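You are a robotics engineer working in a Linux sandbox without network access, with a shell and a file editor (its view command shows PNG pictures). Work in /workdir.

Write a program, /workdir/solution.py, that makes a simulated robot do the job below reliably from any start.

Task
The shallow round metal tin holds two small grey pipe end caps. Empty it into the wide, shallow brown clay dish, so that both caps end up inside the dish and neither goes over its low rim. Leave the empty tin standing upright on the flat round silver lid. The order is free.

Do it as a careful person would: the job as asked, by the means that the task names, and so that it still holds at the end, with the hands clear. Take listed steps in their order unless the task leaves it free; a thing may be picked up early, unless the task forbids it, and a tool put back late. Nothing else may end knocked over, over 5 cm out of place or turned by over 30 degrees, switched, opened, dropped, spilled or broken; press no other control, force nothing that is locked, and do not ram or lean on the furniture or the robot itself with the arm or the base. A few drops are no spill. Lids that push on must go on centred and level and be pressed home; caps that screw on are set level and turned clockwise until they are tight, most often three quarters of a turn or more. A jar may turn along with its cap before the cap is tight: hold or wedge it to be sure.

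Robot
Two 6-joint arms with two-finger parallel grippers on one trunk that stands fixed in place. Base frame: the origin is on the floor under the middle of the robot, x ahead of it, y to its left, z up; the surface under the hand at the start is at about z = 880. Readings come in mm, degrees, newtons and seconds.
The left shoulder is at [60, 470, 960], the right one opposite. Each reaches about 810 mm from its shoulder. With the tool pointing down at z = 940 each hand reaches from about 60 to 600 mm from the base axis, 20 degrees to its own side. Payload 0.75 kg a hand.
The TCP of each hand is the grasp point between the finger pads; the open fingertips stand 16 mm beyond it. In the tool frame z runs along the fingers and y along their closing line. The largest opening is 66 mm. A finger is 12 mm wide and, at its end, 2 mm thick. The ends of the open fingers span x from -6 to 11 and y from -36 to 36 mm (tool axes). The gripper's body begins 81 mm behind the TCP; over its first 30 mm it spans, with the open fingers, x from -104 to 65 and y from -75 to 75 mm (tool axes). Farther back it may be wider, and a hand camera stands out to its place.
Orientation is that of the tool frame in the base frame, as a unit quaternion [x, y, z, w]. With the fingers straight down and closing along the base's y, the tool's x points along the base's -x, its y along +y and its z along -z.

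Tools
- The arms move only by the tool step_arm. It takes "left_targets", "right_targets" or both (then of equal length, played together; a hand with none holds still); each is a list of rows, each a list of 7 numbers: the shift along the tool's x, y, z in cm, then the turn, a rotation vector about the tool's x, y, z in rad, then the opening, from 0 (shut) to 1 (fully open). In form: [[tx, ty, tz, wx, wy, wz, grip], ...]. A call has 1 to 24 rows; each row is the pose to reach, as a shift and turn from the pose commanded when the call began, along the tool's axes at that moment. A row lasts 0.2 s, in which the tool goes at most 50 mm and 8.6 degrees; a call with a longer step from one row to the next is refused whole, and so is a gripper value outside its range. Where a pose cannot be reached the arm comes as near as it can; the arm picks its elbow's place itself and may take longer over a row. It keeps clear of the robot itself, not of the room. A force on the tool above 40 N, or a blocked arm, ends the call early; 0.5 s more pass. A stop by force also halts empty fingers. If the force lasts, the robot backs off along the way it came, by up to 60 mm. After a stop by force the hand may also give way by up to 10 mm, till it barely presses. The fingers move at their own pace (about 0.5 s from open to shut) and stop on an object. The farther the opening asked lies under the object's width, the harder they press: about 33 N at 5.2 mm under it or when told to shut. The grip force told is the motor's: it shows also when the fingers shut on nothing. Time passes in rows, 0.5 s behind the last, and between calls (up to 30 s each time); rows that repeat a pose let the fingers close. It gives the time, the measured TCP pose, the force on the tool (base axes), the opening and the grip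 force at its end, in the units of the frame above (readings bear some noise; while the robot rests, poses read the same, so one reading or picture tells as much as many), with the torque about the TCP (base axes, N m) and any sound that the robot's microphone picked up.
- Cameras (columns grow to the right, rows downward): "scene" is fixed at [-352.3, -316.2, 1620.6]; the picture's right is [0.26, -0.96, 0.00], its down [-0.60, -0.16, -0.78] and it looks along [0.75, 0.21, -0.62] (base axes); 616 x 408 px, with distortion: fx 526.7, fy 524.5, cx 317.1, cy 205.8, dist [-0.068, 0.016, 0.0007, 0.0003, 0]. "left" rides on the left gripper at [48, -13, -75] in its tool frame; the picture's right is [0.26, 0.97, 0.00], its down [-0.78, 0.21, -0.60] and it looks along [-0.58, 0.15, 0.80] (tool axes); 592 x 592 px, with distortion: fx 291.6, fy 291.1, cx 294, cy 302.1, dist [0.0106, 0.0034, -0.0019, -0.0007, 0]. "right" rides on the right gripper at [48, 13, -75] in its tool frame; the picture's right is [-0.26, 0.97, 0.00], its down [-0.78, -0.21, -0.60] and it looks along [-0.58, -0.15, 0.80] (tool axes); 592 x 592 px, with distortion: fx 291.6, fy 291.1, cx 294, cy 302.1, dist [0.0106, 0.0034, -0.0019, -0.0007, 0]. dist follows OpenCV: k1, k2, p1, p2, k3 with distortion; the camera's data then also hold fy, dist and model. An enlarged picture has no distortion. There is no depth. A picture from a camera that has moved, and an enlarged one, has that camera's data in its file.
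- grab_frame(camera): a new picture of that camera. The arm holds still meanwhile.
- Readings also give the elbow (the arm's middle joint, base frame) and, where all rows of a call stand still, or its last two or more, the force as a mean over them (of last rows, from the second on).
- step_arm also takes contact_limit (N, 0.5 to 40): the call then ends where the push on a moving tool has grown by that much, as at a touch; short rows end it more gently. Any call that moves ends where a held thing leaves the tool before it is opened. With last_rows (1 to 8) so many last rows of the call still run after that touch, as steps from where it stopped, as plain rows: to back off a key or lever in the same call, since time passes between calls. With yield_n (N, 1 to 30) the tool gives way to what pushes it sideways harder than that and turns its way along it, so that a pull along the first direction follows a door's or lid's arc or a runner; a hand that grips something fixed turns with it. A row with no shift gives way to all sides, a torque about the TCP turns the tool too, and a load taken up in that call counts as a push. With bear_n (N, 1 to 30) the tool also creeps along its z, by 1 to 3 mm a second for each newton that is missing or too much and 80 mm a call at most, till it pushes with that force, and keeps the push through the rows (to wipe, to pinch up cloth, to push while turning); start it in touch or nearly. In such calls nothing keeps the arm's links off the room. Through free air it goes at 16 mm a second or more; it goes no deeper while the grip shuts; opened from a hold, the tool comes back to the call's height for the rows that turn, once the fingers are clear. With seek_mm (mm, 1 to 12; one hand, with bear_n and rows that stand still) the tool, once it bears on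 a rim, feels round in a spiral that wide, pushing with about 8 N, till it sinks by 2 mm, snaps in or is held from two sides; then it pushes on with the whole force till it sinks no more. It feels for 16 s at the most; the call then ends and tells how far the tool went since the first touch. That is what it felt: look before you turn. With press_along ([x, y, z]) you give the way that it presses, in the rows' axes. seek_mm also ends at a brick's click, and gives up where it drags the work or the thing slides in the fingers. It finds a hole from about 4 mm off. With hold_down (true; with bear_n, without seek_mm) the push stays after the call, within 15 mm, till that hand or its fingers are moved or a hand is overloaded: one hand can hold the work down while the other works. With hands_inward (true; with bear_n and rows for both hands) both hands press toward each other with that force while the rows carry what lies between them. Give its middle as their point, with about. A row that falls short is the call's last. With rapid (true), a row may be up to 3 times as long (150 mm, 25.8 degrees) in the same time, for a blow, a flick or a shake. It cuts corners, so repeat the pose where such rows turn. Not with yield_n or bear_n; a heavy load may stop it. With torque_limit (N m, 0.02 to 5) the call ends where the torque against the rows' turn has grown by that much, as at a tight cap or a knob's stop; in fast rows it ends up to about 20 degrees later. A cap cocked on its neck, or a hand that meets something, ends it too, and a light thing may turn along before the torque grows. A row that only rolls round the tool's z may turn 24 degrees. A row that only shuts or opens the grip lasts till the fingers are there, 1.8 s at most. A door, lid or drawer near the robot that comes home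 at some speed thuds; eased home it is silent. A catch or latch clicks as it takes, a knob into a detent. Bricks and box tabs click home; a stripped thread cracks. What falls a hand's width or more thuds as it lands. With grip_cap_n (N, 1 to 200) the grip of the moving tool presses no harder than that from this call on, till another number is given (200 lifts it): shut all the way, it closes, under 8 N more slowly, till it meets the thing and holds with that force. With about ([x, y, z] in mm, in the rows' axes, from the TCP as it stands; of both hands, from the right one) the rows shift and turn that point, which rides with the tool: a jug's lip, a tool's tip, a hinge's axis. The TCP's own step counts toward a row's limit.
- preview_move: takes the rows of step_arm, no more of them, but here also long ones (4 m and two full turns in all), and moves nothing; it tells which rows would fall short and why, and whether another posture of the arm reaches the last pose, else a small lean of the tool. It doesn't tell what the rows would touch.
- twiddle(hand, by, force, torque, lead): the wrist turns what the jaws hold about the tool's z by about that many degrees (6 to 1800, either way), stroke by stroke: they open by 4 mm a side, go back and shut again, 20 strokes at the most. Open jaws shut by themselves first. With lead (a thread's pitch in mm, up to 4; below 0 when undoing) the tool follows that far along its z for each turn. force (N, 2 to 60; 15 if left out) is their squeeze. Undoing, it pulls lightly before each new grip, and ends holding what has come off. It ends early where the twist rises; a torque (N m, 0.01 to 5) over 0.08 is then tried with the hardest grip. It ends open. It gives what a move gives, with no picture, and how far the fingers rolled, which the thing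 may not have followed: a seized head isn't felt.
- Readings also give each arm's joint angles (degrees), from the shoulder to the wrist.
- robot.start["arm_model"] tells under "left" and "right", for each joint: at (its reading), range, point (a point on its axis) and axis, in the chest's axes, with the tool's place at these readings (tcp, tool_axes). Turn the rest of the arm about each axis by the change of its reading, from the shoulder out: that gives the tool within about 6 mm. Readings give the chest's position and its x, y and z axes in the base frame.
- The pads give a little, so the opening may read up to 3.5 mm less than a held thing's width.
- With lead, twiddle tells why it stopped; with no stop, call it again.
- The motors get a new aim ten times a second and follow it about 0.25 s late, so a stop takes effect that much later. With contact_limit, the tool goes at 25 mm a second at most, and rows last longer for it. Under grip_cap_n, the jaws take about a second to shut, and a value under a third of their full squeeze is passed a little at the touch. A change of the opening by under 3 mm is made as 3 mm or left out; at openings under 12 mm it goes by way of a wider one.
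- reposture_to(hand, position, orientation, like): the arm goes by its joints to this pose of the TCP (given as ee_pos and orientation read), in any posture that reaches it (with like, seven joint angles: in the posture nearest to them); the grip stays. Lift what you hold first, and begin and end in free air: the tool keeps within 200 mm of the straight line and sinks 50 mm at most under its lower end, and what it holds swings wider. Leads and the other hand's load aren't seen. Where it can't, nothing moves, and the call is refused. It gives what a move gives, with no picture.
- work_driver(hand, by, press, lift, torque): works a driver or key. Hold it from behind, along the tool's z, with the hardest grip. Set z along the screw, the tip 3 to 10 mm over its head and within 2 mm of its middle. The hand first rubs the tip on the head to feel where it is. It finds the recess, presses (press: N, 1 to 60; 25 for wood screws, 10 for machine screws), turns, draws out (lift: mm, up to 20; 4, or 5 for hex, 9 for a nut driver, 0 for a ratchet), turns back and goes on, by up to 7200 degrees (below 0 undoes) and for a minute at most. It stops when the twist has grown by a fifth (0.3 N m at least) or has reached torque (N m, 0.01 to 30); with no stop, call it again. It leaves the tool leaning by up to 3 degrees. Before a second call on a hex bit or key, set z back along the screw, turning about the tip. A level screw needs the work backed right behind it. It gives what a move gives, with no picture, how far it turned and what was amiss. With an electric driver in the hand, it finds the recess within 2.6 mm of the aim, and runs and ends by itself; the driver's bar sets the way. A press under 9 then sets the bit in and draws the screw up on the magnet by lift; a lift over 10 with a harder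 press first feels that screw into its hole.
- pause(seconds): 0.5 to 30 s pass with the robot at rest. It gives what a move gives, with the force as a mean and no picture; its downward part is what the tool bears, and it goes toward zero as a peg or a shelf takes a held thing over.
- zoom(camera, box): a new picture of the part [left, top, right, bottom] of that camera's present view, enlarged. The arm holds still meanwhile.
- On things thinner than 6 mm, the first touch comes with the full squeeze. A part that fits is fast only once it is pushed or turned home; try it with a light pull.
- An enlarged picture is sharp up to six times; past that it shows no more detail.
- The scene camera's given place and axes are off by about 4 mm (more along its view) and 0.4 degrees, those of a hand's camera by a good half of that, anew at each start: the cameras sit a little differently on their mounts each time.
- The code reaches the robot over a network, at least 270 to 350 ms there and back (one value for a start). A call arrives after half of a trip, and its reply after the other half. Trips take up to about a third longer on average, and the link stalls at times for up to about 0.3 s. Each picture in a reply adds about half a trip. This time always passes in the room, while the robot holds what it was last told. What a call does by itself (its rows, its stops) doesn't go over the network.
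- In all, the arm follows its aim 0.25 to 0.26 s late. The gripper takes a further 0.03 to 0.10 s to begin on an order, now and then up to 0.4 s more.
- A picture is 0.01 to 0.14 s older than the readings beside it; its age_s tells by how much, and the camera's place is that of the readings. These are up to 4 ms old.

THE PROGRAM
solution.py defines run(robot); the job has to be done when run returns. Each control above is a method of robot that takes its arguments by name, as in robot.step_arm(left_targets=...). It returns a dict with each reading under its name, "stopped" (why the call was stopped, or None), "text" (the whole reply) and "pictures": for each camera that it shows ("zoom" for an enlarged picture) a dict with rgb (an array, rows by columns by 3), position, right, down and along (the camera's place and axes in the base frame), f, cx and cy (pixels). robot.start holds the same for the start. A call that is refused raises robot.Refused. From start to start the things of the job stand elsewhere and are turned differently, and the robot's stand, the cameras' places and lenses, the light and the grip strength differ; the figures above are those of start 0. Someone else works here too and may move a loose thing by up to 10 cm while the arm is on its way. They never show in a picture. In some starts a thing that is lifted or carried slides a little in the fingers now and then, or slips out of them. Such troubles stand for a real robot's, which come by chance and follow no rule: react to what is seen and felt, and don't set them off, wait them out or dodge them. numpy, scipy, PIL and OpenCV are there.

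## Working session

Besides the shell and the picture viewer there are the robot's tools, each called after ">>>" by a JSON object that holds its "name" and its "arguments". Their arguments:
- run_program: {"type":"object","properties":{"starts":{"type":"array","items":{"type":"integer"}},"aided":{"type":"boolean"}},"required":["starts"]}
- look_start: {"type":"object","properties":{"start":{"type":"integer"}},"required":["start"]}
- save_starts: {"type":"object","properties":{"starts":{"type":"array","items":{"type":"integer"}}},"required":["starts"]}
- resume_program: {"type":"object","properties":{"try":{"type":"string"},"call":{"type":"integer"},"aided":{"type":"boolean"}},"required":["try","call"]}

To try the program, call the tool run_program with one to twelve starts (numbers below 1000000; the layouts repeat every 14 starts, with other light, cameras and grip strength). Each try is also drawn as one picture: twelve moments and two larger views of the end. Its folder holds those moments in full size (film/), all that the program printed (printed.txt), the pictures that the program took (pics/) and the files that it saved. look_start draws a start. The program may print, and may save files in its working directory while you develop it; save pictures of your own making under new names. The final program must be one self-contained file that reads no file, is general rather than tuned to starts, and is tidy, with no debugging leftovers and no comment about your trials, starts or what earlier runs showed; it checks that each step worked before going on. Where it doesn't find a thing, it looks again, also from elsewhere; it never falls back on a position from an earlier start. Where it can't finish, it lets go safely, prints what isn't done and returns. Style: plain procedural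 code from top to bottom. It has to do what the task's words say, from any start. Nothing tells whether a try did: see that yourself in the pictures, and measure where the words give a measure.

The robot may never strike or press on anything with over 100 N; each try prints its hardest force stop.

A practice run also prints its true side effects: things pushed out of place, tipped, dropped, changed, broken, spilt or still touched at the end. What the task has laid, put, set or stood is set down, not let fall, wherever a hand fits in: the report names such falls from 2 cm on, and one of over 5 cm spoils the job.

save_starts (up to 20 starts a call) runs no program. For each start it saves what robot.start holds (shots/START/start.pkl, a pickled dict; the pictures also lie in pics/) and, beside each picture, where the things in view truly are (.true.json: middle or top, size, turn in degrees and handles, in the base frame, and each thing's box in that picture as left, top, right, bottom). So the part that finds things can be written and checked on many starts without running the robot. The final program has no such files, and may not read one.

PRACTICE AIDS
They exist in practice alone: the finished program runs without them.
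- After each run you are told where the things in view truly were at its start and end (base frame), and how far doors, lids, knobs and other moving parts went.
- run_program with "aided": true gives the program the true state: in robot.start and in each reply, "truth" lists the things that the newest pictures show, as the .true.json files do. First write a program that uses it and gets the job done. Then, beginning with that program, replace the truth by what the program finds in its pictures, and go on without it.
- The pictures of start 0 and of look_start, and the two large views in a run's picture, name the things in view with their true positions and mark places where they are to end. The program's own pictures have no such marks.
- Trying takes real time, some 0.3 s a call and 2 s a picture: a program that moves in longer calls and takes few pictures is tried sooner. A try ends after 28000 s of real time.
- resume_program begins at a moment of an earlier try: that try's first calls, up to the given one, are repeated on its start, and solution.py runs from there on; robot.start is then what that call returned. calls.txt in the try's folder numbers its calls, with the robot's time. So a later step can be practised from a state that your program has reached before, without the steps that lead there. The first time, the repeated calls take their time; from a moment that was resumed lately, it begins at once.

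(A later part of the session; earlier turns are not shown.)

```bash
cd /workdir && wc -l dev/main.py dev/harness.py && sed -n 1,330p dev/main.py
```

```text
  929 dev/main.py
   68 dev/harness.py
  997 total
"""Tip the caps from the tin into the clay dish, then stand the tin on the lid (right arm).

All places are measured in one frame, that of a top view of the counter taken by the scene
camera. Matching the counter's grain in a hand picture to that view tells where the hand truly
is. Poses are 4 x 4 matrices, in mm; angles are in degrees.
"""
import cv2
import numpy as np
from numpy.linalg import inv, norm
from scipy.optimize import least_squares
from scipy.spatial.transform import Rotation

TOP = 880.0                                 # height of the counter
TIN_R, TIN_H, TIN_FLOOR = 46.0, 30.0, 4.0
DISH_R, DISH_H, DISH_FLOOR = 75.0, 37.0, 6.0
LID_R, LID_H = 39.6, 4.0
CAP_R, CAP_H = 10.5, 18.0
RIMS = {'dish': (DISH_R, DISH_H), 'tin': (TIN_R, TIN_H), 'lid': (LID_R, LID_H)}
SURE = {'dish': 0.3, 'tin': 0.5, 'lid': 0.45}   # the least likeness that counts as found
AREA = (180, -680), (760, 160)              # the counter within the right arm's reach
JOINTS = [0, 1, 3, 4, 5, 6]
FULL_OPENING = 66.0
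LEANS = (40, 30, 15, 0)                     # of the hand at the grip; from 30 on the tin can be tipped out
GRIP_DEPTH = 14.0
GRIP_FORCE = 10.0                           # a hard pinch would wedge the curved wall out of the fingers


class Setback(Exception):
    """A step did not work out."""


# ---------------------------------------------------------------- geometry

def turn(axis, degrees):
    return Rotation.from_euler(axis, degrees, degrees=True).as_matrix()


def pose(R=np.eye(3), p=(0, 0, 0)):
    T = np.eye(4)
    T[:3, :3], T[:3, 3] = R, p
    return T


def nudge(v):
    return pose(Rotation.from_rotvec(v[3:], degrees=True).as_matrix(), v[:3])


def gap(A, B):
    """Shift and turn that lead from B to A."""
    return np.r_[A[:3, 3] - B[:3, 3], Rotation.from_matrix(A[:3, :3] @ B[:3, :3].T).as_rotvec(degrees=True)]


def place(T, points):
    return np.asarray(points, float) @ T[:3, :3].T + T[:3, 3]


def raised(T, height):
    return pose(p=(0, 0, height)) @ T


def circle(radius, z=0.0, n=72):
    a = np.arange(n) * 2 * np.pi / n
    return np.c_[radius * np.cos(a), radius * np.sin(a), np.full(n, z)]


def grid(lo, hi, z, step=1.0):
    X, Y = np.meshgrid(np.arange(lo[0], hi[0], step), np.arange(lo[1], hi[1], step))
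    return np.stack([X, Y, np.full_like(X, z, float)], -1).astype(float)


def tilt_of(T):
    return np.degrees(np.arccos(np.clip(T[2, 2], -1, 1)))


def hand_pose(point, heading, lean):
    """Fingers down, then leant so that they point along the heading, with the camera on top."""
    return pose(turn('z', heading) @ turn('y', -lean) @ np.diag([1.0, -1, -1]), point)


def grip_pose(lean):
    """The hand on the tin's wall, in the tin's frame (origin in the rim's middle, lip along x)."""
    T = hand_pose((0, 0, 0), 0, lean)
    T[:3, 3] = np.array([10.0, 1 - TIN_R, -GRIP_DEPTH]) - T[:3, :3] @ [4, 0, 16]
    return T


def hand_gap(points, opening):
    """Distance from points in the tool frame to the fingers, rail, cameras and wrist."""
    x, y, z = np.moveaxis(points, -1, 0)
    along = [-78, -62, -52, -38, 16]
    finger = ((np.interp(z, along, [-16, -22, -22, -16, 0]), np.interp(z, along, [6, 5, 4, 3, 0]), -78),
              (np.interp(z, along, [25, 32, 33, 24, 10]), np.interp(z, along, [26, 25, 25, 22, 2]), 16),
              (x, np.abs(y) - opening / 2, z))
    boxes = [((-20, -76, -103), (28, 76, -76)), ((23, 3, -97), (66, 23, -77)),
             ((-108, -24, -137), (-30, 24, -96)), ((-35, -35, -240), (35, 35, -100))]
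    parts = [finger] + [(lo, hi, (x, y, z)) for lo, hi in boxes]
    return np.min([np.sqrt(sum(np.maximum(np.maximum(a - v, v - b), 0) ** 2 for a, b, v in zip(*part)))
                   for part in parts], 0)


# ---------------------------------------------------------------- the arm

def arm_of(start):
    model = start['arm_model']['right']
    chest = pose(np.array(start['chest axes']).T, start['chest position'])
    axes = np.array(model['axis'])[JOINTS] @ chest[:3, :3].T
    tool = pose(Rotation.from_matrix(np.array(model['tool_axes']).T).as_matrix(), model['tcp'])
    limits = np.array(model['range'], float)[JOINTS]
    limits[2, 0] = 28                       # the elbow never straightens
    return {'at': np.array(model['at'])[JOINTS], 'range': limits,
            'point': place(chest, np.array(model['point'])[JOINTS]),
            'axis': axes / norm(axes, axis=1)[:, None], 'tool': chest @ tool}


def chain(arm, q):
    """The tool's pose and each joint's point and axis at the angles q."""
    T, points, axes = np.eye(4), [], []
    turns = Rotation.from_rotvec(arm['axis'] * (q - arm['at'])[:, None], degrees=True).as_matrix()
    for R, point, axis in zip(turns, arm['point'], arm['axis']):
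        points.append(place(T, point))
        axes.append(T[:3, :3] @ axis)
        T = T @ pose(R, point - R @ point)
    return T @ arm['tool'], np.array(points), np.array(axes)


def forward(arm, q):
    return chain(arm, q)[0]


def solve(arm, T, q, planar=False):
    """Joint angles near q for the pose T, and how far they miss it. Planar: the forearm does not roll."""
    lever = 60 if planar else 200
    for _ in range(50):
        now, points, axes = chain(arm, q)
        miss = gap(T, now) * np.r_[1, 1, 1, [np.radians(lever)] * 3]
        J = np.c_[np.cross(axes, now[:3, 3] - points), axes * lever].T
        J[:, 3] *= not planar
        step = np.degrees(np.linalg.solve(J.T @ J + 25 * np.eye(6), J.T @ miss))
        if np.abs(step).max() < 0.005:
            break
        q = np.clip(q + step * min(1, 10 / np.abs(step).max()), *arm['range'].T)
    return q, norm(miss)


def read_pose(reply):
    return pose(Rotation.from_quat(reply['right_orientation']).as_matrix(), reply['right_ee_pos'])


def begin(robot):
    start = robot.start
    arm = arm_of(start)
    return {'robot': robot, 'arm': arm, 'reply': start, 'command': read_pose(start), 'opening': FULL_OPENING,
            'aim': arm['at'].copy(), 'way': np.zeros(6),
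            'lag': np.array([[0, 1.3, 0.5, 0, 0, 0], [0, -0.4, -0.35, 0, 0, 0]]),
            'mount': inv(read_pose(start)) @ camera_of(start['pictures']['right'])['T'],
            'scene': camera_of(start['pictures']['scene']), 'sightings': [], 'errors': np.zeros(18),
            'world': np.eye(4), 'map': None, 'bare': None, 'masks': {},
            'at': {}, 'slope': np.eye(3), 'held': None, 'lifted': False, 'pours': 0}


def read_joints(S):
    return solve(S['arm'], read_pose(S['reply']), np.array(S['reply']['right_joint angles'])[JOINTS])[0]


def true_pose(S, q):
    return S['world'] @ forward(S['arm'], q + S['errors'][:6])


def here(S):
    return true_pose(S, read_joints(S))


def joints_for(S, T, q, planar=False):
    q, miss = solve(S['arm'], inv(S['world']) @ T, q + S['errors'][:6], planar)
    return q - S['errors'][:6], miss


def bearing(S, point):
    """Direction from the shoulder to a point."""
    x, y = (np.asarray(point)[:2] - place(S['world'], S['arm']['point'][0])[:2])
    return np.degrees(np.arctan2(y, x))


def heading_of(S, T):
    """The hand's heading, counted so that the wrist never has to wind through its stop."""
    away = bearing(S, T[:3, 3])
    return away + (np.degrees(np.arctan2(T[0, 1], -T[1, 1])) - away + 320) % 360 - 320


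def route(S, A, B, pivot=np.eye(4)):
    """Poses from A to B on which the pivot, a frame that rides with the tool, goes straight."""
    a, b = heading_of(S, A), heading_of(S, B)
    A, B = A @ pivot, B @ pivot
    first = turn('z', -a) @ A[:3, :3]
    swing = gap(pose(turn('z', -b) @ B[:3, :3]), pose(first))
    shift = B[:3, 3] - A[:3, 3]
    n = int(max(norm(shift) / 10, (abs(b - a) + norm(swing)) / 3)) + 1
    return [pose(turn('z', a + (b - a) * k) @ nudge(swing * k)[:3, :3] @ first, A[:3, 3] + shift * k) @ inv(pivot)
            for k in np.arange(1, n + 1) / n]


def plan(S, poses, planar=False):
    """Joint angles along the poses, or None if the arm cannot follow them."""
    path = [S['aim']]
    for T in poses:
        q, miss = joints_for(S, T, path[-1], planar)
        if miss > (8 if planar else 3):
            return None
        path.append(q)


def within_reach(S, poses):
    """The poses, bent toward the shoulder as far as it takes for the arm to follow them, or None."""
    inward = turn('z', bearing(S, poses[-1][:3, 3])) @ [-1, 0, 0]
    for bow in (0, 30, 60, 100):
        bent = [pose(p=inward * bow * np.sin(np.pi * (k + 1) / len(poses))) @ T for k, T in enumerate(poses)]
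        if plan(S, bent) is not None:
            return bent
    return None


def send(S, commands, **limits):
    """Play the commanded poses, as rows relative to the pose commanded before."""
    for first in range(0, len(commands), 24):
        part = commands[first:first + 24]
        steps = [gap(inv(S['command']) @ T, np.eye(4)) for T in part]
        rows = [[*map(float, s[:3] / 10), *map(float, np.radians(s[3:])), S['opening'] / FULL_OPENING] for s in steps]
        S['reply'] = S['robot'].step_arm(right_targets=rows, **limits)
        S['command'] = part[-1]
        if S['reply']['stopped']:
            S['command'], S['aim'] = read_pose(S['reply']), read_joints(S)
            raise Setback('the arm stopped: %s' % S['reply']['stopped'])


def follow(S, poses, mm=25, degrees=7, planar=False, free=True):
    """Go through true poses at a pace per row. Each joint is led by the lag it has shown that way."""
    path = poses and plan(S, poses, planar)
    if path is None:
        raise Setback('a place is out of reach')
    tools = [forward(S['arm'], q) for q in path]
    spans = [max(norm(g[:3]) / mm, norm(g[3:]) / degrees, 1e-6) for g in map(gap, tools[1:], tools[:-1])]
    clock = np.r_[0, np.cumsum(spans)]
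    commands = [S['command']]
    for t in np.linspace(0, clock[-1], int(clock[-1]) + 2)[1:]:
        q = np.array([np.interp(t, clock, column) for column in path.T])
        S['way'] = np.clip(S['way'] + (q - S['aim']) / 0.15, -1, 1)
        S['aim'] = q
        lag = (S['lag'][0] * (1 - S['way']) + S['lag'][1] * (1 + S['way'])) / 2
        T, last = forward(S['arm'], q - lag), commands[-1]
        g = gap(T, last)
        n = int(max(norm(g[:3]) / 48, norm(g[3:]) / 8.4)) + 1
        commands += [pose(nudge(g * k / n)[:3, :3] @ last[:3, :3], last[:3, 3] + g[:3] * k / n) for k in range(1, n + 1)]
    send(S, commands[1:] + commands[-1:])
    if free and abs(S['aim'][4]) > 12:
        left = np.clip(read_joints(S) - S['aim'], -1, 1)
        S['lag'] += 0.8 * left * np.array([1 - S['way'], 1 + S['way']]) / 2


def way_to(S, T):
    return within_reach(S, route(S, true_pose(S, S['aim']), T))


def travel(S, T, **how):
    follow(S, way_to(S, T), **how)


def settle(S, T, within, **how):
    """Go to T and correct until the hand is there."""
    travel(S, T, **how)
    for _ in range(4):
        if norm(gap(T, here(S))[:3]) < within:
            return
        S['aim'] = read_joints(S)
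        follow(S, [T])


def set_fingers(S, opening):
    S['opening'] = opening
    send(S, [S['command']] * 4, grip_cap_n=GRIP_FORCE)


def holding(S):
    return S['opening'] == 0 and S['reply']['right_opening'] > 1.2


# ---------------------------------------------------------------- pictures

def camera_of(picture):
    R = Rotation.from_matrix(np.array([picture['right'], picture['down'], picture['along']], float).T).as_matrix()
    rgb = np.asarray(picture['rgb'], np.float32)
    return {'T': pose(R, picture['position']), 'f': np.array([picture['f'], picture.get('fy', picture['f'])]),
            'c': np.array([picture['cx'], picture['cy']]), 'dist': picture.get('dist', np.zeros(5)),
            'rgb': rgb, 'open': np.ones(rgb.shape[:2], np.float32)}


def project(cam, points):
    P = place(inv(cam['T']), points)
    depth = np.where(P[..., 2] > 0.3 * norm(P, axis=-1), P[..., 2], np.nan)
    x, y = P[..., 0] / depth, P[..., 1] / depth
    k1, k2, p1, p2, k3 = cam['dist']
    r2 = x * x + y * y
    s = 1 + r2 * (k1 + r2 * (k2 + r2 * k3))
    return np.stack([x * s + 2 * p1 * x * y + p2 * (r2 + 2 * x * x),
                     y * s + p1 * (r2 + 2 * y * y) + 2 * p2 * x * y], -1) * cam['f'] + cam['c']


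def rays(cam, shape, step=1):
    """Points 1 mm deep on the lines of sight of every step-th pixel, taking the lens as ideal."""
    pixels = grid((step / 2 - 0.5,) * 2, (shape[1] - 0.5, shape[0] - 0.5), 1, step)
    pixels[..., :2] = (pixels[..., :2] - cam['c']) / cam['f']
    return pixels


def sample(image, pixels, border=cv2.BORDER_REPLICATE):
    pixels = np.nan_to_num(pixels, nan=-9).clip(-9, 9999).astype(np.float32)
    return cv2.remap(image, pixels, None, cv2.INTER_LINEAR, borderMode=border)


def view(cam, points):
    """The colours that a camera shows at a grid of points, and which of them it can see."""
    pixels = project(cam, points)
    return sample(cam['rgb'], pixels), sample(cam['open'], pixels, cv2.BORDER_CONSTANT) > 0.99


def blur(image, sigma):
    return cv2.GaussianBlur(np.asarray(image, np.float32), (0, 0), sigma)


def grain(cam, points):
```

```bash
cd /workdir && sed -n 330,720p dev/main.py
```

```text
def grain(cam, points):
    rgb, seen = view(cam, points)
    grey = np.log(rgb.mean(2) + 10)
    return (blur(grey, 0.8) - blur(grey, 4)) * seen, seen


def edges(rgb, sigma=0.8):
    """Edge directions as doubled angles, of length near 1 on a clear edge."""
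    logs = blur(np.log(rgb + 10), sigma)
    slope = cv2.Sobel(logs, -1, 1, 0) + 1j * cv2.Sobel(logs, -1, 0, 1)
    doubled = (slope * slope).sum(2)
    energy = blur((np.abs(slope) ** 2).sum(2), sigma) + 0.05
    return blur(np.dstack([doubled.real, doubled.imag]), sigma) / energy[..., None]


def scene_view(S, points, times=3):
    """An enlarged view that shows these points, joined from as many pictures as that takes."""
    scene = S['scene']
    rows, columns = scene['open'].shape
    cam = dict(scene, f=scene['f'] * times, c=scene['c'] * times, dist=np.zeros(5))
    cam['rgb'] = np.zeros((rows * times, columns * times, 3), np.float32)
    cam['open'] = np.zeros((rows * times, columns * times), np.float32)
    wanted = project(scene, points).reshape(-1, 2)
    wanted = wanted[((wanted > 3) & (wanted < (columns - 4, rows - 4))).all(1)]
    size = np.array([columns, rows]) / times
    sight = place(cam['T'], rays(cam, cam['open'].shape) * 1000)
    while len(wanted):
        band = wanted[wanted[:, 1] < wanted[:, 1].min() + size[1] - 10]
        spare = np.maximum(size - np.ptp(band, axis=0), 10)
        corner = np.clip(band.min(0) - spare / 2, 0, (columns - 1, rows - 1) - size)
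        box = [int(v) for v in (*corner, *(corner + size))]
        rgb, seen = view(camera_of(S['robot'].zoom(camera='scene', box=box)['pictures']['zoom']), sight)
        cam['rgb'][seen], cam['open'][seen] = rgb[seen], 1
        wanted = wanted[~((wanted >= corner) & (wanted <= corner + size - 2)).all(1)]
    return cam


def scene_near(S, reach, *points):
    return scene_view(S, np.array([point + circle(radius) for point in points for radius in (reach / 2, reach)]))


# ---------------------------------------------------------------- where the hand truly is

def grain_matches(S, cam, reach, half=11):
    """Pairs of counter points: where the picture puts a patch of grain, and where the map has it."""
    G, known = S['map']
    texture, seen = grain(cam, G)
    stride = int(np.clip(np.sqrt(seen.sum()) / 24, 5, 16))
    pairs = []
    for i in range(half, G.shape[0] - half, stride):
        for j in range(half, G.shape[1] - half, stride):
            patch = np.s_[i - half:i + half + 1, j - half:j + half + 1]
            if not seen[patch].all() or np.median(np.abs(texture[patch])) < 0.02:
                continue
            top, left = max(0, i - half - reach), max(0, j - half - reach)
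            fit = cv2.matchTemplate(known[top:i + half + reach + 1, left:j + half + reach + 1],
                                    texture[patch], cv2.TM_CCOEFF_NORMED)
            a, b = np.unravel_index(fit.argmax(), fit.shape)
            if fit[a, b] > 0.5 and 0 < a < fit.shape[0] - 1 and 0 < b < fit.shape[1] - 1:
                fine = [(u - w) / (2 * (u - 2 * v + w) - 1e-9) for u, v, w in (fit[a, b - 1:b + 2], fit[a - 1:a + 2, b])]
                pairs.append((G[i, j], G[top + a + half, left + b + half] + [*fine, 0]))
    return np.array(pairs).reshape(-1, 2, 3)


def locate(S, cam, doubt):
    """The camera's true pose from the counter's grain, or None. doubt: how far off it may be, in mm."""
    for reach, tolerance in ((doubt, 3.0), (8, 1.5), (4, 1.0)):
        pairs = grain_matches(S, cam, reach)
        if len(pairs) < 12:
            return None
        warp, good = cv2.findHomography(pairs[:, 0, :2].copy(), pairs[:, 1, :2].copy(), cv2.RANSAC, tolerance)
        if warp is None or good.sum() < 12:
            return None
        pairs = pairs[good.ravel() > 0]
        pixels = project(cam, pairs[:, 0])

        def misses(v):
            off = project(dict(cam, T=cam['T'] @ nudge(v)), pairs[:, 1]) - pixels
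            return np.r_[np.nan_to_num(off, nan=99).ravel(), v / [30, 30, 30, 6, 6, 6]]

        best = least_squares(misses, np.zeros(6), loss='soft_l1')
        cam = dict(cam, T=cam['T'] @ nudge(best.x))
    spread = 0.4 * np.sqrt(np.diag(inv(best.jac.T @ best.jac)))
    return cam['T'] if spread[:3].max() < 0.8 else None


def eye(S):
    return S['mount'] @ nudge(S['errors'][12:])


def calibrate(S, q, camera):
    """Fit the errors of the joints, the map and the camera's mount to all sightings so far."""
    S['sightings'].append((q, camera))
    usual = np.r_[1, 1, 1, 3, 3, 3, 12, 12, 4, 0.5, 0.5, 0.5, 1.5, 1.5, 4, 0.3, 0.3, 0.3]
    middle = pose(p=(*np.mean(AREA, 0), TOP))

    def misses(e):
        world, mount = middle @ nudge(e[6:12]) @ inv(middle), S['mount'] @ nudge(e[12:])
        offs = [gap(world @ forward(S['arm'], q + e[:6]) @ mount, T) / [0.7, 0.7, 0.7, 0.2, 0.2, 0.2]
                for q, T in S['sightings']]
        return np.r_[np.ravel(offs), e / usual]

    if S['held'] is None:
        S['errors'] = least_squares(misses, S['errors'], loss='soft_l1', f_scale=2, max_nfev=8).x
    S['world'] = camera @ inv(forward(S['arm'], q + S['errors'][:6]) @ eye(S))


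def past_fingers(S, cam):
    """Which pixels of a hand picture the fingers leave free."""
    opening = round(S['reply']['right_opening'] / 2) * 2
    if opening not in S['masks']:
        sight = rays(cam, cam['open'].shape, 4)
        gaps = [hand_gap(place(S['mount'], sight * depth), opening) for depth in np.arange(16, 115, 2.5)]
        free = (np.min(gaps, 0) > 1.2).astype(np.float32)
        S['masks'][opening] = cv2.resize(free, cam['open'].shape[::-1])
    return S['masks'][opening]


def look(S, picture=None):
    """A hand picture with its true pose. 'located' tells whether the counter confirmed that pose."""
    cam = camera_of(picture or S['robot'].grab_frame(camera='right')['pictures']['right'])
    q = solve(S['arm'], cam['T'] @ inv(S['mount']), read_joints(S))[0]
    cam.update(T=true_pose(S, q) @ eye(S), open=past_fingers(S, cam))
    found = locate(S, cam, 20 if len(S['sightings']) > 1 else 45)
    if found is not None:
        calibrate(S, q, found)
        cam['T'] = found
        if S['held'] is None:
            note_bare(S, cam)
    return dict(cam, located=found is not None, tool=cam['T'] @ inv(eye(S)))


# ---------------------------------------------------------------- finding things

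def grainy(cam, points):
    """Where a camera shows the speckled counter: fine contrast in all directions, unlike an edge."""
    rgb, seen = view(cam, points)
    grey = np.log(rgb.mean(2) + 10)
    dy, dx = np.gradient(blur(grey, 0.8) - blur(grey, 2.1))
    a, b, c = blur(dx * dx, 2), blur(dy * dy, 2), blur(dx * dy, 2)
    least = np.sqrt(np.maximum((a + b) / 2 - np.hypot((a - b) / 2, c), 0))
    least *= np.interp(blur(rgb.mean(2), 3), [160, 210, 245], [1, 1.8, 5])     # glare washes it out
    usual = max(np.percentile(least[seen], 80), 0.025) if seen.any() else 1
    return (cv2.medianBlur((least > 0.42 * usual).astype(np.uint8), 9) > 0) & seen


def clay(rgb):
    r, g, b = np.moveaxis(blur(rgb, 1.0) + 5, -1, 0)
    return (r > 1.25 * g) & (r > 1.45 * b) & (g > 0.95 * b)


def ramp(value, none, full):
    return np.clip((value - none) / (full - none), 0, 1)


def spread_over(image, kernel):
    return cv2.filter2D(np.asarray(image, np.float32), -1, kernel, borderType=cv2.BORDER_CONSTANT)


def mean_over(image, seen, kernel):
    return spread_over(image * seen, kernel) / np.maximum(spread_over(seen, kernel), 0.05 * kernel.sum())


def likeness(cam, name, plane, reach):
    """Places on a plane, and how much each looks like the middle of the thing's rim."""
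    radius = RIMS[name][0]
    edge = int(radius) + 12
    G = place(plane, grid((-reach - edge,) * 2, (reach + edge,) * 2, 0))
    y, x = np.mgrid[-edge:edge + 1, -edge:edge + 1]
    r, doubled = np.hypot(x, y), 2 * np.arctan2(y, x)
    rim = np.exp(-0.5 * ((r - radius) / (2.5 if name == 'dish' else 1.0)) ** 2)
    inside, around = 1.0 * (r < radius - 4), 1.0 * (np.abs(r - radius - 7) < 4)
    rgb, seen = view(cam, G)
    field, orange = edges(rgb) * seen[..., None], clay(rgb)
    score = spread_over(field[..., 0], rim * np.cos(doubled)) + spread_over(field[..., 1], rim * np.sin(doubled))
    shown = spread_over(seen, rim) / rim.sum()
    score /= rim.sum() * np.maximum(shown, 0.5)
    if name == 'dish':
        score *= ramp(mean_over(orange, seen, inside), 0.2, 0.55) * ramp(mean_over(orange, seen, around), 0.6, 0.25)
    else:
        counter = grainy(cam, G)
        grey, warmth = blur(np.log(rgb.mean(2) + 10), 1.5), blur(np.log((rgb[..., 0] + 10) / (rgb[..., 2] + 10)), 1.5)
        if counter.any():
            grey, warmth = grey - np.median(grey[counter]), warmth - np.median(warmth[counter])
        bright, speckled = mean_over(grey, seen, inside), mean_over(counter, seen, inside)
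        shading = np.sqrt(np.abs(mean_over(grey ** 2, seen, inside) - bright ** 2))
        free = mean_over(counter | orange, seen, around)
        score *= ramp(free, -0.2, 0.6)
        if name == 'tin':
            score *= ramp(speckled, 0.7, 0.4) * ramp(shading, 0.05, 0.12) * ramp(bright, -0.9, -0.55) * ramp(bright, 0.5, 0.2)
        else:
            score = (score + 0.3 * ramp(free, 0.6, 1) * ramp(shown, 0.3, 0.6)) * ramp(bright, -0.3, 0)
            score *= ramp(speckled, 0.3, 0.1) * ramp(shading, 0.24, 0.12)
        score *= ramp(mean_over(warmth > 0.12, seen, inside), 0.35, 0.1)
    return G[edge:-edge, edge:-edge], score[edge:-edge, edge:-edge]


def peak(G, score):
    best = np.unravel_index(score.argmax(), score.shape)
    weight = np.maximum(score - 0.85 * score[best], 1e-9) * (norm(G - G[best], axis=-1) < 5)
    return (G * weight[..., None]).sum((0, 1)) / weight.sum(), score[best]


def find(S, cams, name, reach=130):
    """Update a thing's place from fresh pictures. Gives how far it has moved, or None if it is not seen."""
    last = S['at'].get(name)
    if last is None:
        last, reach = np.r_[np.mean(AREA, 0), TOP + RIMS[name][1]], int(np.ptp(AREA, axis=0).max() / 2)
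    views = [likeness(cam, name, pose(S['slope'] if name == 'tin' else np.eye(3), last), reach) for cam in cams]
    G, score = views[0][0], np.max([score for _, score in views], 0)
    score *= ((G[..., :2] > AREA[0]) & (G[..., :2] < AREA[1])).all(-1)
    score *= 1 + 0.2 * ramp(norm(G - last, axis=-1), 10, 6) * (name in S['at'])
    middle, sure = peak(G, score)
    if sure < SURE[name]:
        return None
    S['at'][name] = middle
    return norm(middle - last)


def find_fallen_tin(S, cams):
    """Find the tin level or leaning, and fit its whole pose. The hand's picture comes first."""
    best = 0, None
    for tilt, ways in ((0, 1), (12, 8), (24, 12), (36, 16)):
        for way in np.arange(ways) * 360 / ways:
            height = 3 + TIN_R * np.sin(np.radians(tilt)) + TIN_H * np.cos(np.radians(tilt))
            plane = pose(turn('zyz', [-way, tilt, way]), np.r_[S['at']['tin'][:2], TOP + height])
            views = [likeness(cam, 'tin', plane, 110) for cam in cams]
            middle, sure = peak(views[0][0], sum(blur(score, 1.5) for _, score in views))
            if sure > best[0]:
                best = sure, pose(plane[:3, :3], middle)
    if best[0] < 0.3:
        return False
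    tin, scores = fit_tin(cams, best[1], np.eye(4), [3, 3, 4, 5, 5, 0.01])
    if scores[0] < 0.3:
        return False
    S['at']['tin'], S['slope'] = tin[:3, 3], tin[:3, :3] if tilt_of(tin) > 5 else np.eye(3)
    return True


def pick_spots(G, score, least):
    """The places of the highest scores, at least a cap's width apart."""
    spots = []
    while score.max() > least:
        spots.append(peak(G, score)[0])
        score = score * (norm(G - spots[-1], axis=-1) > 1.7 * CAP_R)
    return spots


def caps_in_dish(S, hand):
    dish = S['at']['dish']
    G = grid(dish[:2] - DISH_R, dish[:2] + DISH_R, TOP + DISH_FLOOR + CAP_H / 2)
    rgb, seen = view(hand, G)
    red, green, blue = np.moveaxis(blur(rgb, 1) + 5, -1, 0)
    grey = (red < 1.12 * blue) & (green < 1.25 * np.median(red)) & seen & (norm(G[..., :2] - dish[:2], axis=-1) < DISH_R - 7)
    disc = cv2.getStructuringElement(cv2.MORPH_ELLIPSE, (17, 17))
    return len(pick_spots(G, spread_over(grey, disc / disc.sum()), 0.8))


def note_bare(S, cam):
    """Add the bare counter that a picture shows to the map."""
    G, known = S['map']
    new = grainy(cam, G) & ~S['bare']
    known[new] = grain(cam, G)[0][new]
    S['bare'] |= new


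def clutter(S):
    """Counter points covered by other things than those of the job."""
    G = S['map'][0]
    _, labels, stats, _ = cv2.connectedComponentsWithStats(cv2.morphologyEx(S['bare'].astype(np.uint8), cv2.MORPH_OPEN, np.ones((9, 9))))
    large = 1 + np.flatnonzero(stats[1:, cv2.CC_STAT_AREA] > 4000)
    counter = np.zeros(labels.shape, np.uint8)
    if len(large):
        cv2.fillConvexPoly(counter, cv2.convexHull(cv2.findNonZero(np.isin(labels, large).astype(np.uint8))), 1)
    covered = (cv2.erode(counter, np.ones((15, 15))) > 0) & ~S['bare']
    for name, middle in S['at'].items():
        covered &= norm(G[..., :2] - middle[:2], axis=-1) > RIMS[name][0] + 8
    covered = cv2.morphologyEx(covered.astype(np.uint8), cv2.MORPH_OPEN, cv2.getStructuringElement(cv2.MORPH_ELLIPSE, (19, 19)))
    return G[::6, ::6][covered[::6, ::6] > 0]


def fit_tin(cams, anchor, offset, spread):
    """Fit the tin's rim and floor. The tin is at anchor @ change @ offset; spread is the change's likely size."""
    random = np.random.default_rng(0)
    rings = place(offset, [circle(TIN_R), circle(TIN_R - 1, TIN_FLOOR - TIN_H)]).reshape(-1, 3)
    fields = [edges(cam['rgb']) * (cv2.erode(cam['open'], np.ones((9, 9))) > 0.99)[..., None] for cam in cams]
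    mean, cov = np.zeros(6), np.diag(np.square(spread))
    for count, soft in [(4000, 4), (2000, 3), (1000, 2.5)] + [(400, 2)] * 4 + [(300, 1.5)] * 8:
        V = np.vstack([mean, random.multivariate_normal(mean, cov, count)])
        P = place(anchor, rings @ Rotation.from_rotvec(-V[:, 3:], degrees=True).as_matrix() + V[:, None, :3])
        scores = []
        for cam, field in zip(cams, fields):
            pixels = np.nan_to_num(project(cam, P), nan=-9).reshape(2 * len(V), -1, 2)
            along = np.roll(pixels, -1, 1) - np.roll(pixels, 1, 1)
            doubled = 2 * np.arctan2(along[..., 0], -along[..., 1])
            found = sample(blur(field, soft), pixels, cv2.BORDER_CONSTANT)
            scores.append((found[..., 0] * np.cos(doubled) + found[..., 1] * np.sin(doubled)).mean(1).reshape(-1, 2))
        total = 2 * scores[0] @ [1, 0.4] + sum(score[:, 0] for score in scores[1:])
        best = V[np.argsort(0.004 * ((V / spread) ** 2).sum(1) - total)[:25]]
        mean, cov = best.mean(0), 0.7 * np.cov(best.T) + 0.3 * cov
    return anchor @ nudge(mean) @ offset, [score[0, 0] for score in scores]


def measure_grip(S, hand, scene):
    """Update how the tin sits in the fingers."""
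    if not holding(S):
        raise Setback('the tin is not in the fingers')
    pinch = pose(p=(0, -TIN_R, -GRIP_DEPTH / 2))
    tin, scores = fit_tin([hand, scene], hand['tool'] @ S['held'] @ pinch, inv(pinch), [1, 1.5, 3, 5, 7, 5])
    if scores[0] < 0.2:
        return False
    held = inv(hand['tool']) @ tin
    side = held[:3, :3].T @ [0, -1, 0]
    S['held'] = held @ pose(turn('z', np.degrees(np.arctan2(-side[0], side[1]))))
    return True


def hide_tin(S, hand):
    """The hand picture without the pixels of the held tin."""
    outline = project(hand, place(hand['tool'] @ S['held'], np.r_[circle(TIN_R + 3), circle(TIN_R + 3, -TIN_H)]))
    free = hand['open'].copy()
    cv2.fillConvexPoly(free, cv2.convexHull(outline[np.isfinite(outline).all(1)].astype(np.int32)), 0)
    return dict(hand, open=free)


def survey(S):
    """Map the counter with the scene camera and get a first idea of where the things are."""
    cam = scene_view(S, grid(*AREA, TOP, 15))
    G = grid(*AREA, TOP)
    S['map'], S['bare'] = (G, np.zeros(G.shape[:2], np.float32)), np.zeros(G.shape[:2], bool)
    note_bare(S, cam)
    hand = look(S, S['robot'].start['pictures']['right'])
    for name in RIMS:
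        find(S, [cam, hand] if hand['located'] else [cam], name)


# ---------------------------------------------------------------- the steps of the job

def stance(S, candidates, opening, above):
    """Of the candidates (hand pose, bonus, label), the one with most room that can be reached from above."""
    others = clutter(S)
    low = [others + (0, 0, h) for h in (10, 30, 50)]
    if 'dish' in S['at']:
        low += [S['at']['dish'] + circle(DISH_R + 2 - d / 2, -d) for d in (0, 10, 20)]
    low, high = np.concatenate(low), np.concatenate([others + (0, 0, h) for h in (80, 120, 160, 200, 240)])

    def merit(candidate):
        T, bonus, _ = candidate
        room = [hand_gap(place(inv(T), P), opening).min(initial=99) for P in (low, high)]
        counter = hand_gap(place(inv(T), grid(T[:2, 3] - 240, T[:2, 3] + 240, TOP - 5, 8)), opening).min()
        return np.interp(min(room[0], counter), [0, 3, 16], [-20, 3, 16]) + 0.2 * min(room[1], 30) + bonus

    for T, _, label in sorted(candidates, key=merit, reverse=True):
        way = way_to(S, raised(T, above))
        if way and plan(S, way + route(S, way[-1], raised(T, -8))) is not None:
            return T, label
    raise Setback('there is no way to reach it')


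def look_down(S, point, swing=-50):
    """Look down on a point between the open fingers. swing: the best heading, counted from the arm's."""
    sight = [5, 0, 16] - S['mount'][:3, 3]
    candidates = []
    for turned in np.arange(-100, -19, 10):
        R = hand_pose((0, 0, 0), bearing(S, point) + turned, 37)[:3, :3]
        for back in (0, 40, 80):
            shift = R @ sight * 145 / (R @ sight)[2] - R @ [5, 0, 16] - turn('z', bearing(S, point)) @ [back, 0, 0]
            candidates.append((pose(R, np.r_[point[:2], TOP] + shift), -0.04 * abs(turned - swing) - 0.1 * back, None))
    S['opening'] = FULL_OPENING
    travel(S, stance(S, candidates, FULL_OPENING, 0)[0])
    return look(S)


def draw_back(S, y):
    """Hold the hand high over the counter's near edge, where it hides little, and look from there."""
    now = true_pose(S, S['aim'])
    S['opening'] = FULL_OPENING
    travel(S, pose(now[:3, :3], (min(now[0, 3], 300), y, max(now[2, 3], TOP + 200))), mm=35)
    return look(S)


def seek(S, name):
    """Find a thing with the empty hand, from one side after another. Gives the hand's picture of it."""
    for attempt, (dx, dy, swing) in enumerate([(0, 0, -50), (0, 0, -90), (-60, 60, -50), (-30, -50, -70)]):
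        near = S['at'].get(name, S['at'].get('tin', np.r_[np.mean(AREA, 0), TOP]))
        hand = look_down(S, near + (dx, dy, 0), swing)
        if hand['located'] and name == 'tin' and S['lifted']:
            if find_fallen_tin(S, [hand, scene_near(S, 100, near)]):
                return hand
        elif hand['located'] and find(S, [hand], name) is not None:
            return hand
```

```bash
cd /workdir && sed -n 720,1200p dev/main.py
```

```text
            return hand
        if attempt == 1:
            hand = draw_back(S, near[1] + 60)
            S['at'].pop(name, None)
            find(S, [scene_view(S, grid(*AREA, TOP, 15)), hand], name)
            if name == 'tin':
                S['at'].setdefault(name, np.r_[near[:2], TOP + TIN_H])
    raise Setback('the %s was not found' % name)


def grip_tin(S):
    """Pinch the tin's wall and lift it. Gives the hand's lean."""
    for _ in range(5):
        away = bearing(S, S['at']['tin'])
        grips = [(pose(S['slope'] @ turn('z', away + swing)) @ grip_pose(lean), swing, lean)
                 for swing in range(-140, -14, 5) for lean in LEANS]
        T, lean = stance(S, [(pose(p=S['at']['tin']) @ grip, -0.4 * (LEANS[0] - lean) - 0.03 * abs(swing + 60), lean)
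                             for grip, swing, lean in grips], 18, 70)
        up = S['slope'][:, 2]
        for height, opening, pace, limit in ((70, 50, 25, 8), (24, 18, 12, 4)):
            S['opening'], last = opening, S['at']['tin']
            settle(S, pose(p=height * up) @ T, limit - 1.5, mm=pace)
            hand = look(S)
            moved = find(S, [hand], 'tin')
            if moved is None or moved > limit:
                break
            T = pose(p=S['at']['tin'] - last) @ T
        else:
            settle(S, T, 2, mm=6)
            set_fingers(S, 0)
            if holding(S) and S['reply']['right_opening'] < 12:
                S['held'], S['lifted'] = inv(grip_pose(lean)), True
                travel(S, raised(T, 40), mm=10)
                return lean
            set_fingers(S, 24)
        travel(S, raised(T, 70), mm=12)
        if moved is None:
            seek(S, 'tin')
    raise Setback('the tin could not be gripped')


def tin_now(S):
    return true_pose(S, S['aim']) @ S['held']


def carry_route(S, tin, floor):
    """Hand poses that bring the held tin to a pose with its lowest point no lower than floor, or None."""
    body = np.r_[circle(TIN_R), circle(TIN_R, -TIN_H)]
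    poses = route(S, true_pose(S, S['aim']), tin @ inv(S['held']), S['held'])
    return within_reach(S, [raised(T, max(0, floor - place(T @ S['held'], body)[:, 2].min())) for T in poses])


def carry(S, tin, floor, **how):
    follow(S, carry_route(S, tin, floor), **how)


def pouring_pose(S, tilt):
    """The tin's pose with its lip low over the dish's middle and the hand in line with the arm."""
    dish, hand = S['at']['dish'], inv(S['held'])
    heading = bearing(S, dish) - 180
    for _ in range(4):
        R = turn('z', heading) @ turn('y', tilt)
        tin = pose(R, np.r_[dish[:2], TOP + DISH_FLOOR + 28] - R @ [TIN_R, 0, 0])
        T = tin @ hand
        heading += bearing(S, T[:3, 3]) - 180 - heading_of(S, T)
    around = np.r_[dish + circle(DISH_R + 2), grid(dish[:2] - 260, dish[:2] + 260, TOP + 5, 8).reshape(-1, 3)]
    body = np.r_[circle(TIN_R), circle(TIN_R, -TIN_H)]
    while True:
        P = place(tin, body)
        under = TOP + np.interp(norm(P[:, :2] - dish[:2], axis=1), [45, 65], [DISH_FLOOR + 25, DISH_H + 8])
        if (P[:, 2] > under).all() and hand_gap(place(inv(tin @ hand), around), 4).min() > 10:
            return tin
        tin = raised(tin, 1.5)


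def tip(S, first, last, degrees):
    tilts = np.linspace(first, last, int(abs(last - first) / 5) + 2)
    follow(S, [pouring_pose(S, tilt) @ inv(S['held']) for tilt in tilts], mm=20, degrees=degrees, planar=True)


def check(S, name):
    """With the tin in hand, see the grip and a thing afresh. Gives how far the thing has moved."""
    hand, scene = look(S), scene_near(S, 55, S['at'][name], tin_now(S)[:3, 3])
    measure_grip(S, hand, scene)
    moved = find(S, [hide_tin(S, hand), scene], name)
    return find(S, [scene_near(S, 170, S['at'][name])], name) if moved is None else moved


def pour(S, steepest):
    """Tip the held tin over the dish and bring it back."""
    floor = TOP + DISH_H + 10
    check(S, 'dish')
    carry(S, tin_now(S), floor, mm=10)
    for _ in range(4):
        ready = next((tilt for tilt in (35, 45, 55, 65) if carry_route(S, pouring_pose(S, tilt), floor)), 72)
        carry(S, pouring_pose(S, ready), floor)
        moved = check(S, 'dish')
        if moved is None:
            raise Setback('the dish is not where it was')
        if moved < 10:
            break
    S['pours'] += 1
    tip(S, ready, 85, 6)
    tip(S, 85, steepest, 2.5)
    S['reply'] = S['robot'].pause(seconds=1)
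    tip(S, steepest, ready + 5, 7)
    carry(S, tin_now(S), floor, mm=10)
    measure_grip(S, look(S), scene_near(S, 55, tin_now(S)[:3, 3]))


def standing_pose(S, point):
    """The held tin's pose standing on a point, turned so that the hand has room."""
    away = bearing(S, point)
    tins = [(pose(turn('z', away + swing), point + (0, 0, TIN_H)), swing) for swing in range(-130, -14, 5)]
    return stance(S, [(tin @ inv(S['held']), -0.03 * abs(swing + 30), tin) for tin, swing in tins], 34, 70)[1]


def set_down(S, tin):
    """Bring the tin over a pose, lower it level until it bears, let go and lift the hand off."""
    carry(S, raised(tin, 60), TOP + DISH_H + 10)
    carry(S, raised(tin, 22), TOP, mm=10)
    measure_grip(S, look(S), scene_near(S, 55, tin_now(S)[:3, 3]))
    T = tin @ inv(S['held'])
    settle(S, raised(T, 8), 2, mm=6)
    start = here(S)[2, 3]
    for depth in np.arange(3, 25, 3):
        follow(S, [raised(T, 8 - depth)], free=False)
        if depth - (start - here(S)[2, 3]) > 3:
            break
    let_go(S)


def let_go(S):
    if S['held'] is not None:
        S['at']['tin'], S['slope'] = np.r_[tin_now(S)[:2, 3], TOP + TIN_H + 2], np.eye(3)
    set_fingers(S, max(S['opening'], 34))
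    S['held'], S['aim'] = None, read_joints(S)
    travel(S, raised(here(S), np.clip(TOP + 110 - here(S)[2, 3], 5, 80)), mm=10)


def stand_on_lid(S):
    for _ in range(4):
        tin = standing_pose(S, S['at']['lid'])
        carry(S, raised(tin, 60) @ pose(p=(-100, 0, 0)), TOP + DISH_H + 10)
        moved = check(S, 'lid')
        if moved is None:
            raise Setback('the lid is not where it was')
        if moved < 10:
            break
    set_down(S, pose(tin[:3, :3], S['at']['lid'] + (0, 0, TIN_H)))


def free_spot(S):
    """The nearest place where the tin can stand on bare counter, away from the dish and the lid."""
    G = S['map'][0]
    free = cv2.morphologyEx(S['bare'].astype(np.uint8), cv2.MORPH_CLOSE, np.ones((5, 5))) > 0
    for name in ('dish', 'lid'):
        if name in S['at']:
            free &= norm(G[..., :2] - S['at'][name][:2], axis=-1) > RIMS[name][0]
    room = cv2.distanceTransform(np.pad(free, 1).astype(np.uint8), cv2.DIST_L2, 5)[1:-1, 1:-1]
    merit = np.minimum(room, TIN_R + 15) - 0.02 * norm(G - tin_now(S)[:3, 3], axis=-1)
    return G[np.unravel_index(merit.argmax(), merit.shape)]


def recover(S):
    """After a setback, get the hand empty and free."""
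    if S['held'] is not None and holding(S):
        carry(S, tin_now(S), TOP + DISH_H + 10, mm=10)
        set_down(S, standing_pose(S, free_spot(S)))
    else:
        let_go(S)


def take_stock(S):
    """Find the things with the empty hand. Gives the number of caps missing and whether the tin is on the lid."""
    hand = seek(S, 'tin')
    lid_seen = find(S, [hand], 'lid') is not None
    on_lid = S['lifted'] and not lid_seen and 'lid' in S['at'] and norm(S['at']['tin'][:2] - S['at']['lid'][:2]) < 12
    if 'lid' not in S['at']:
        seek(S, 'lid')
    if not S['lifted']:
        if find(S, [hand], 'dish') is None:
            seek(S, 'dish')
        return 2, False
    caps = caps_in_dish(S, seek(S, 'dish'))
    return max(2 - caps, 0), on_lid and tilt_of(pose(S['slope'])) == 0


def run(robot):
    S = begin(robot)
    missing, on_lid = 2, False
    survey(S)
    draw_back(S, S['at'].get('tin', np.mean(AREA, 0))[1] - 30)
    for rounds_left in range(7, -1, -1):
        try:
            if S['opening'] == 0 or rounds_left < 7:
                recover(S)
            missing, on_lid = take_stock(S)
            if not rounds_left or on_lid and (not missing or S['pours'] > 2):
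                break
            if grip_tin(S) >= 30 and missing and S['pours'] <= 2:
                pour(S, 126 if S['pours'] else 120)
            stand_on_lid(S)
        except (Setback, robot.Refused) as trouble:
            print('Setback:', trouble)
    draw_back(S, S['at']['dish'][1] + 100)
    if missing:
        print('Not done: %d of the caps are not in the dish.' % missing)
    if not on_lid:
        print('Not done: the tin does not stand on the lid.')
```

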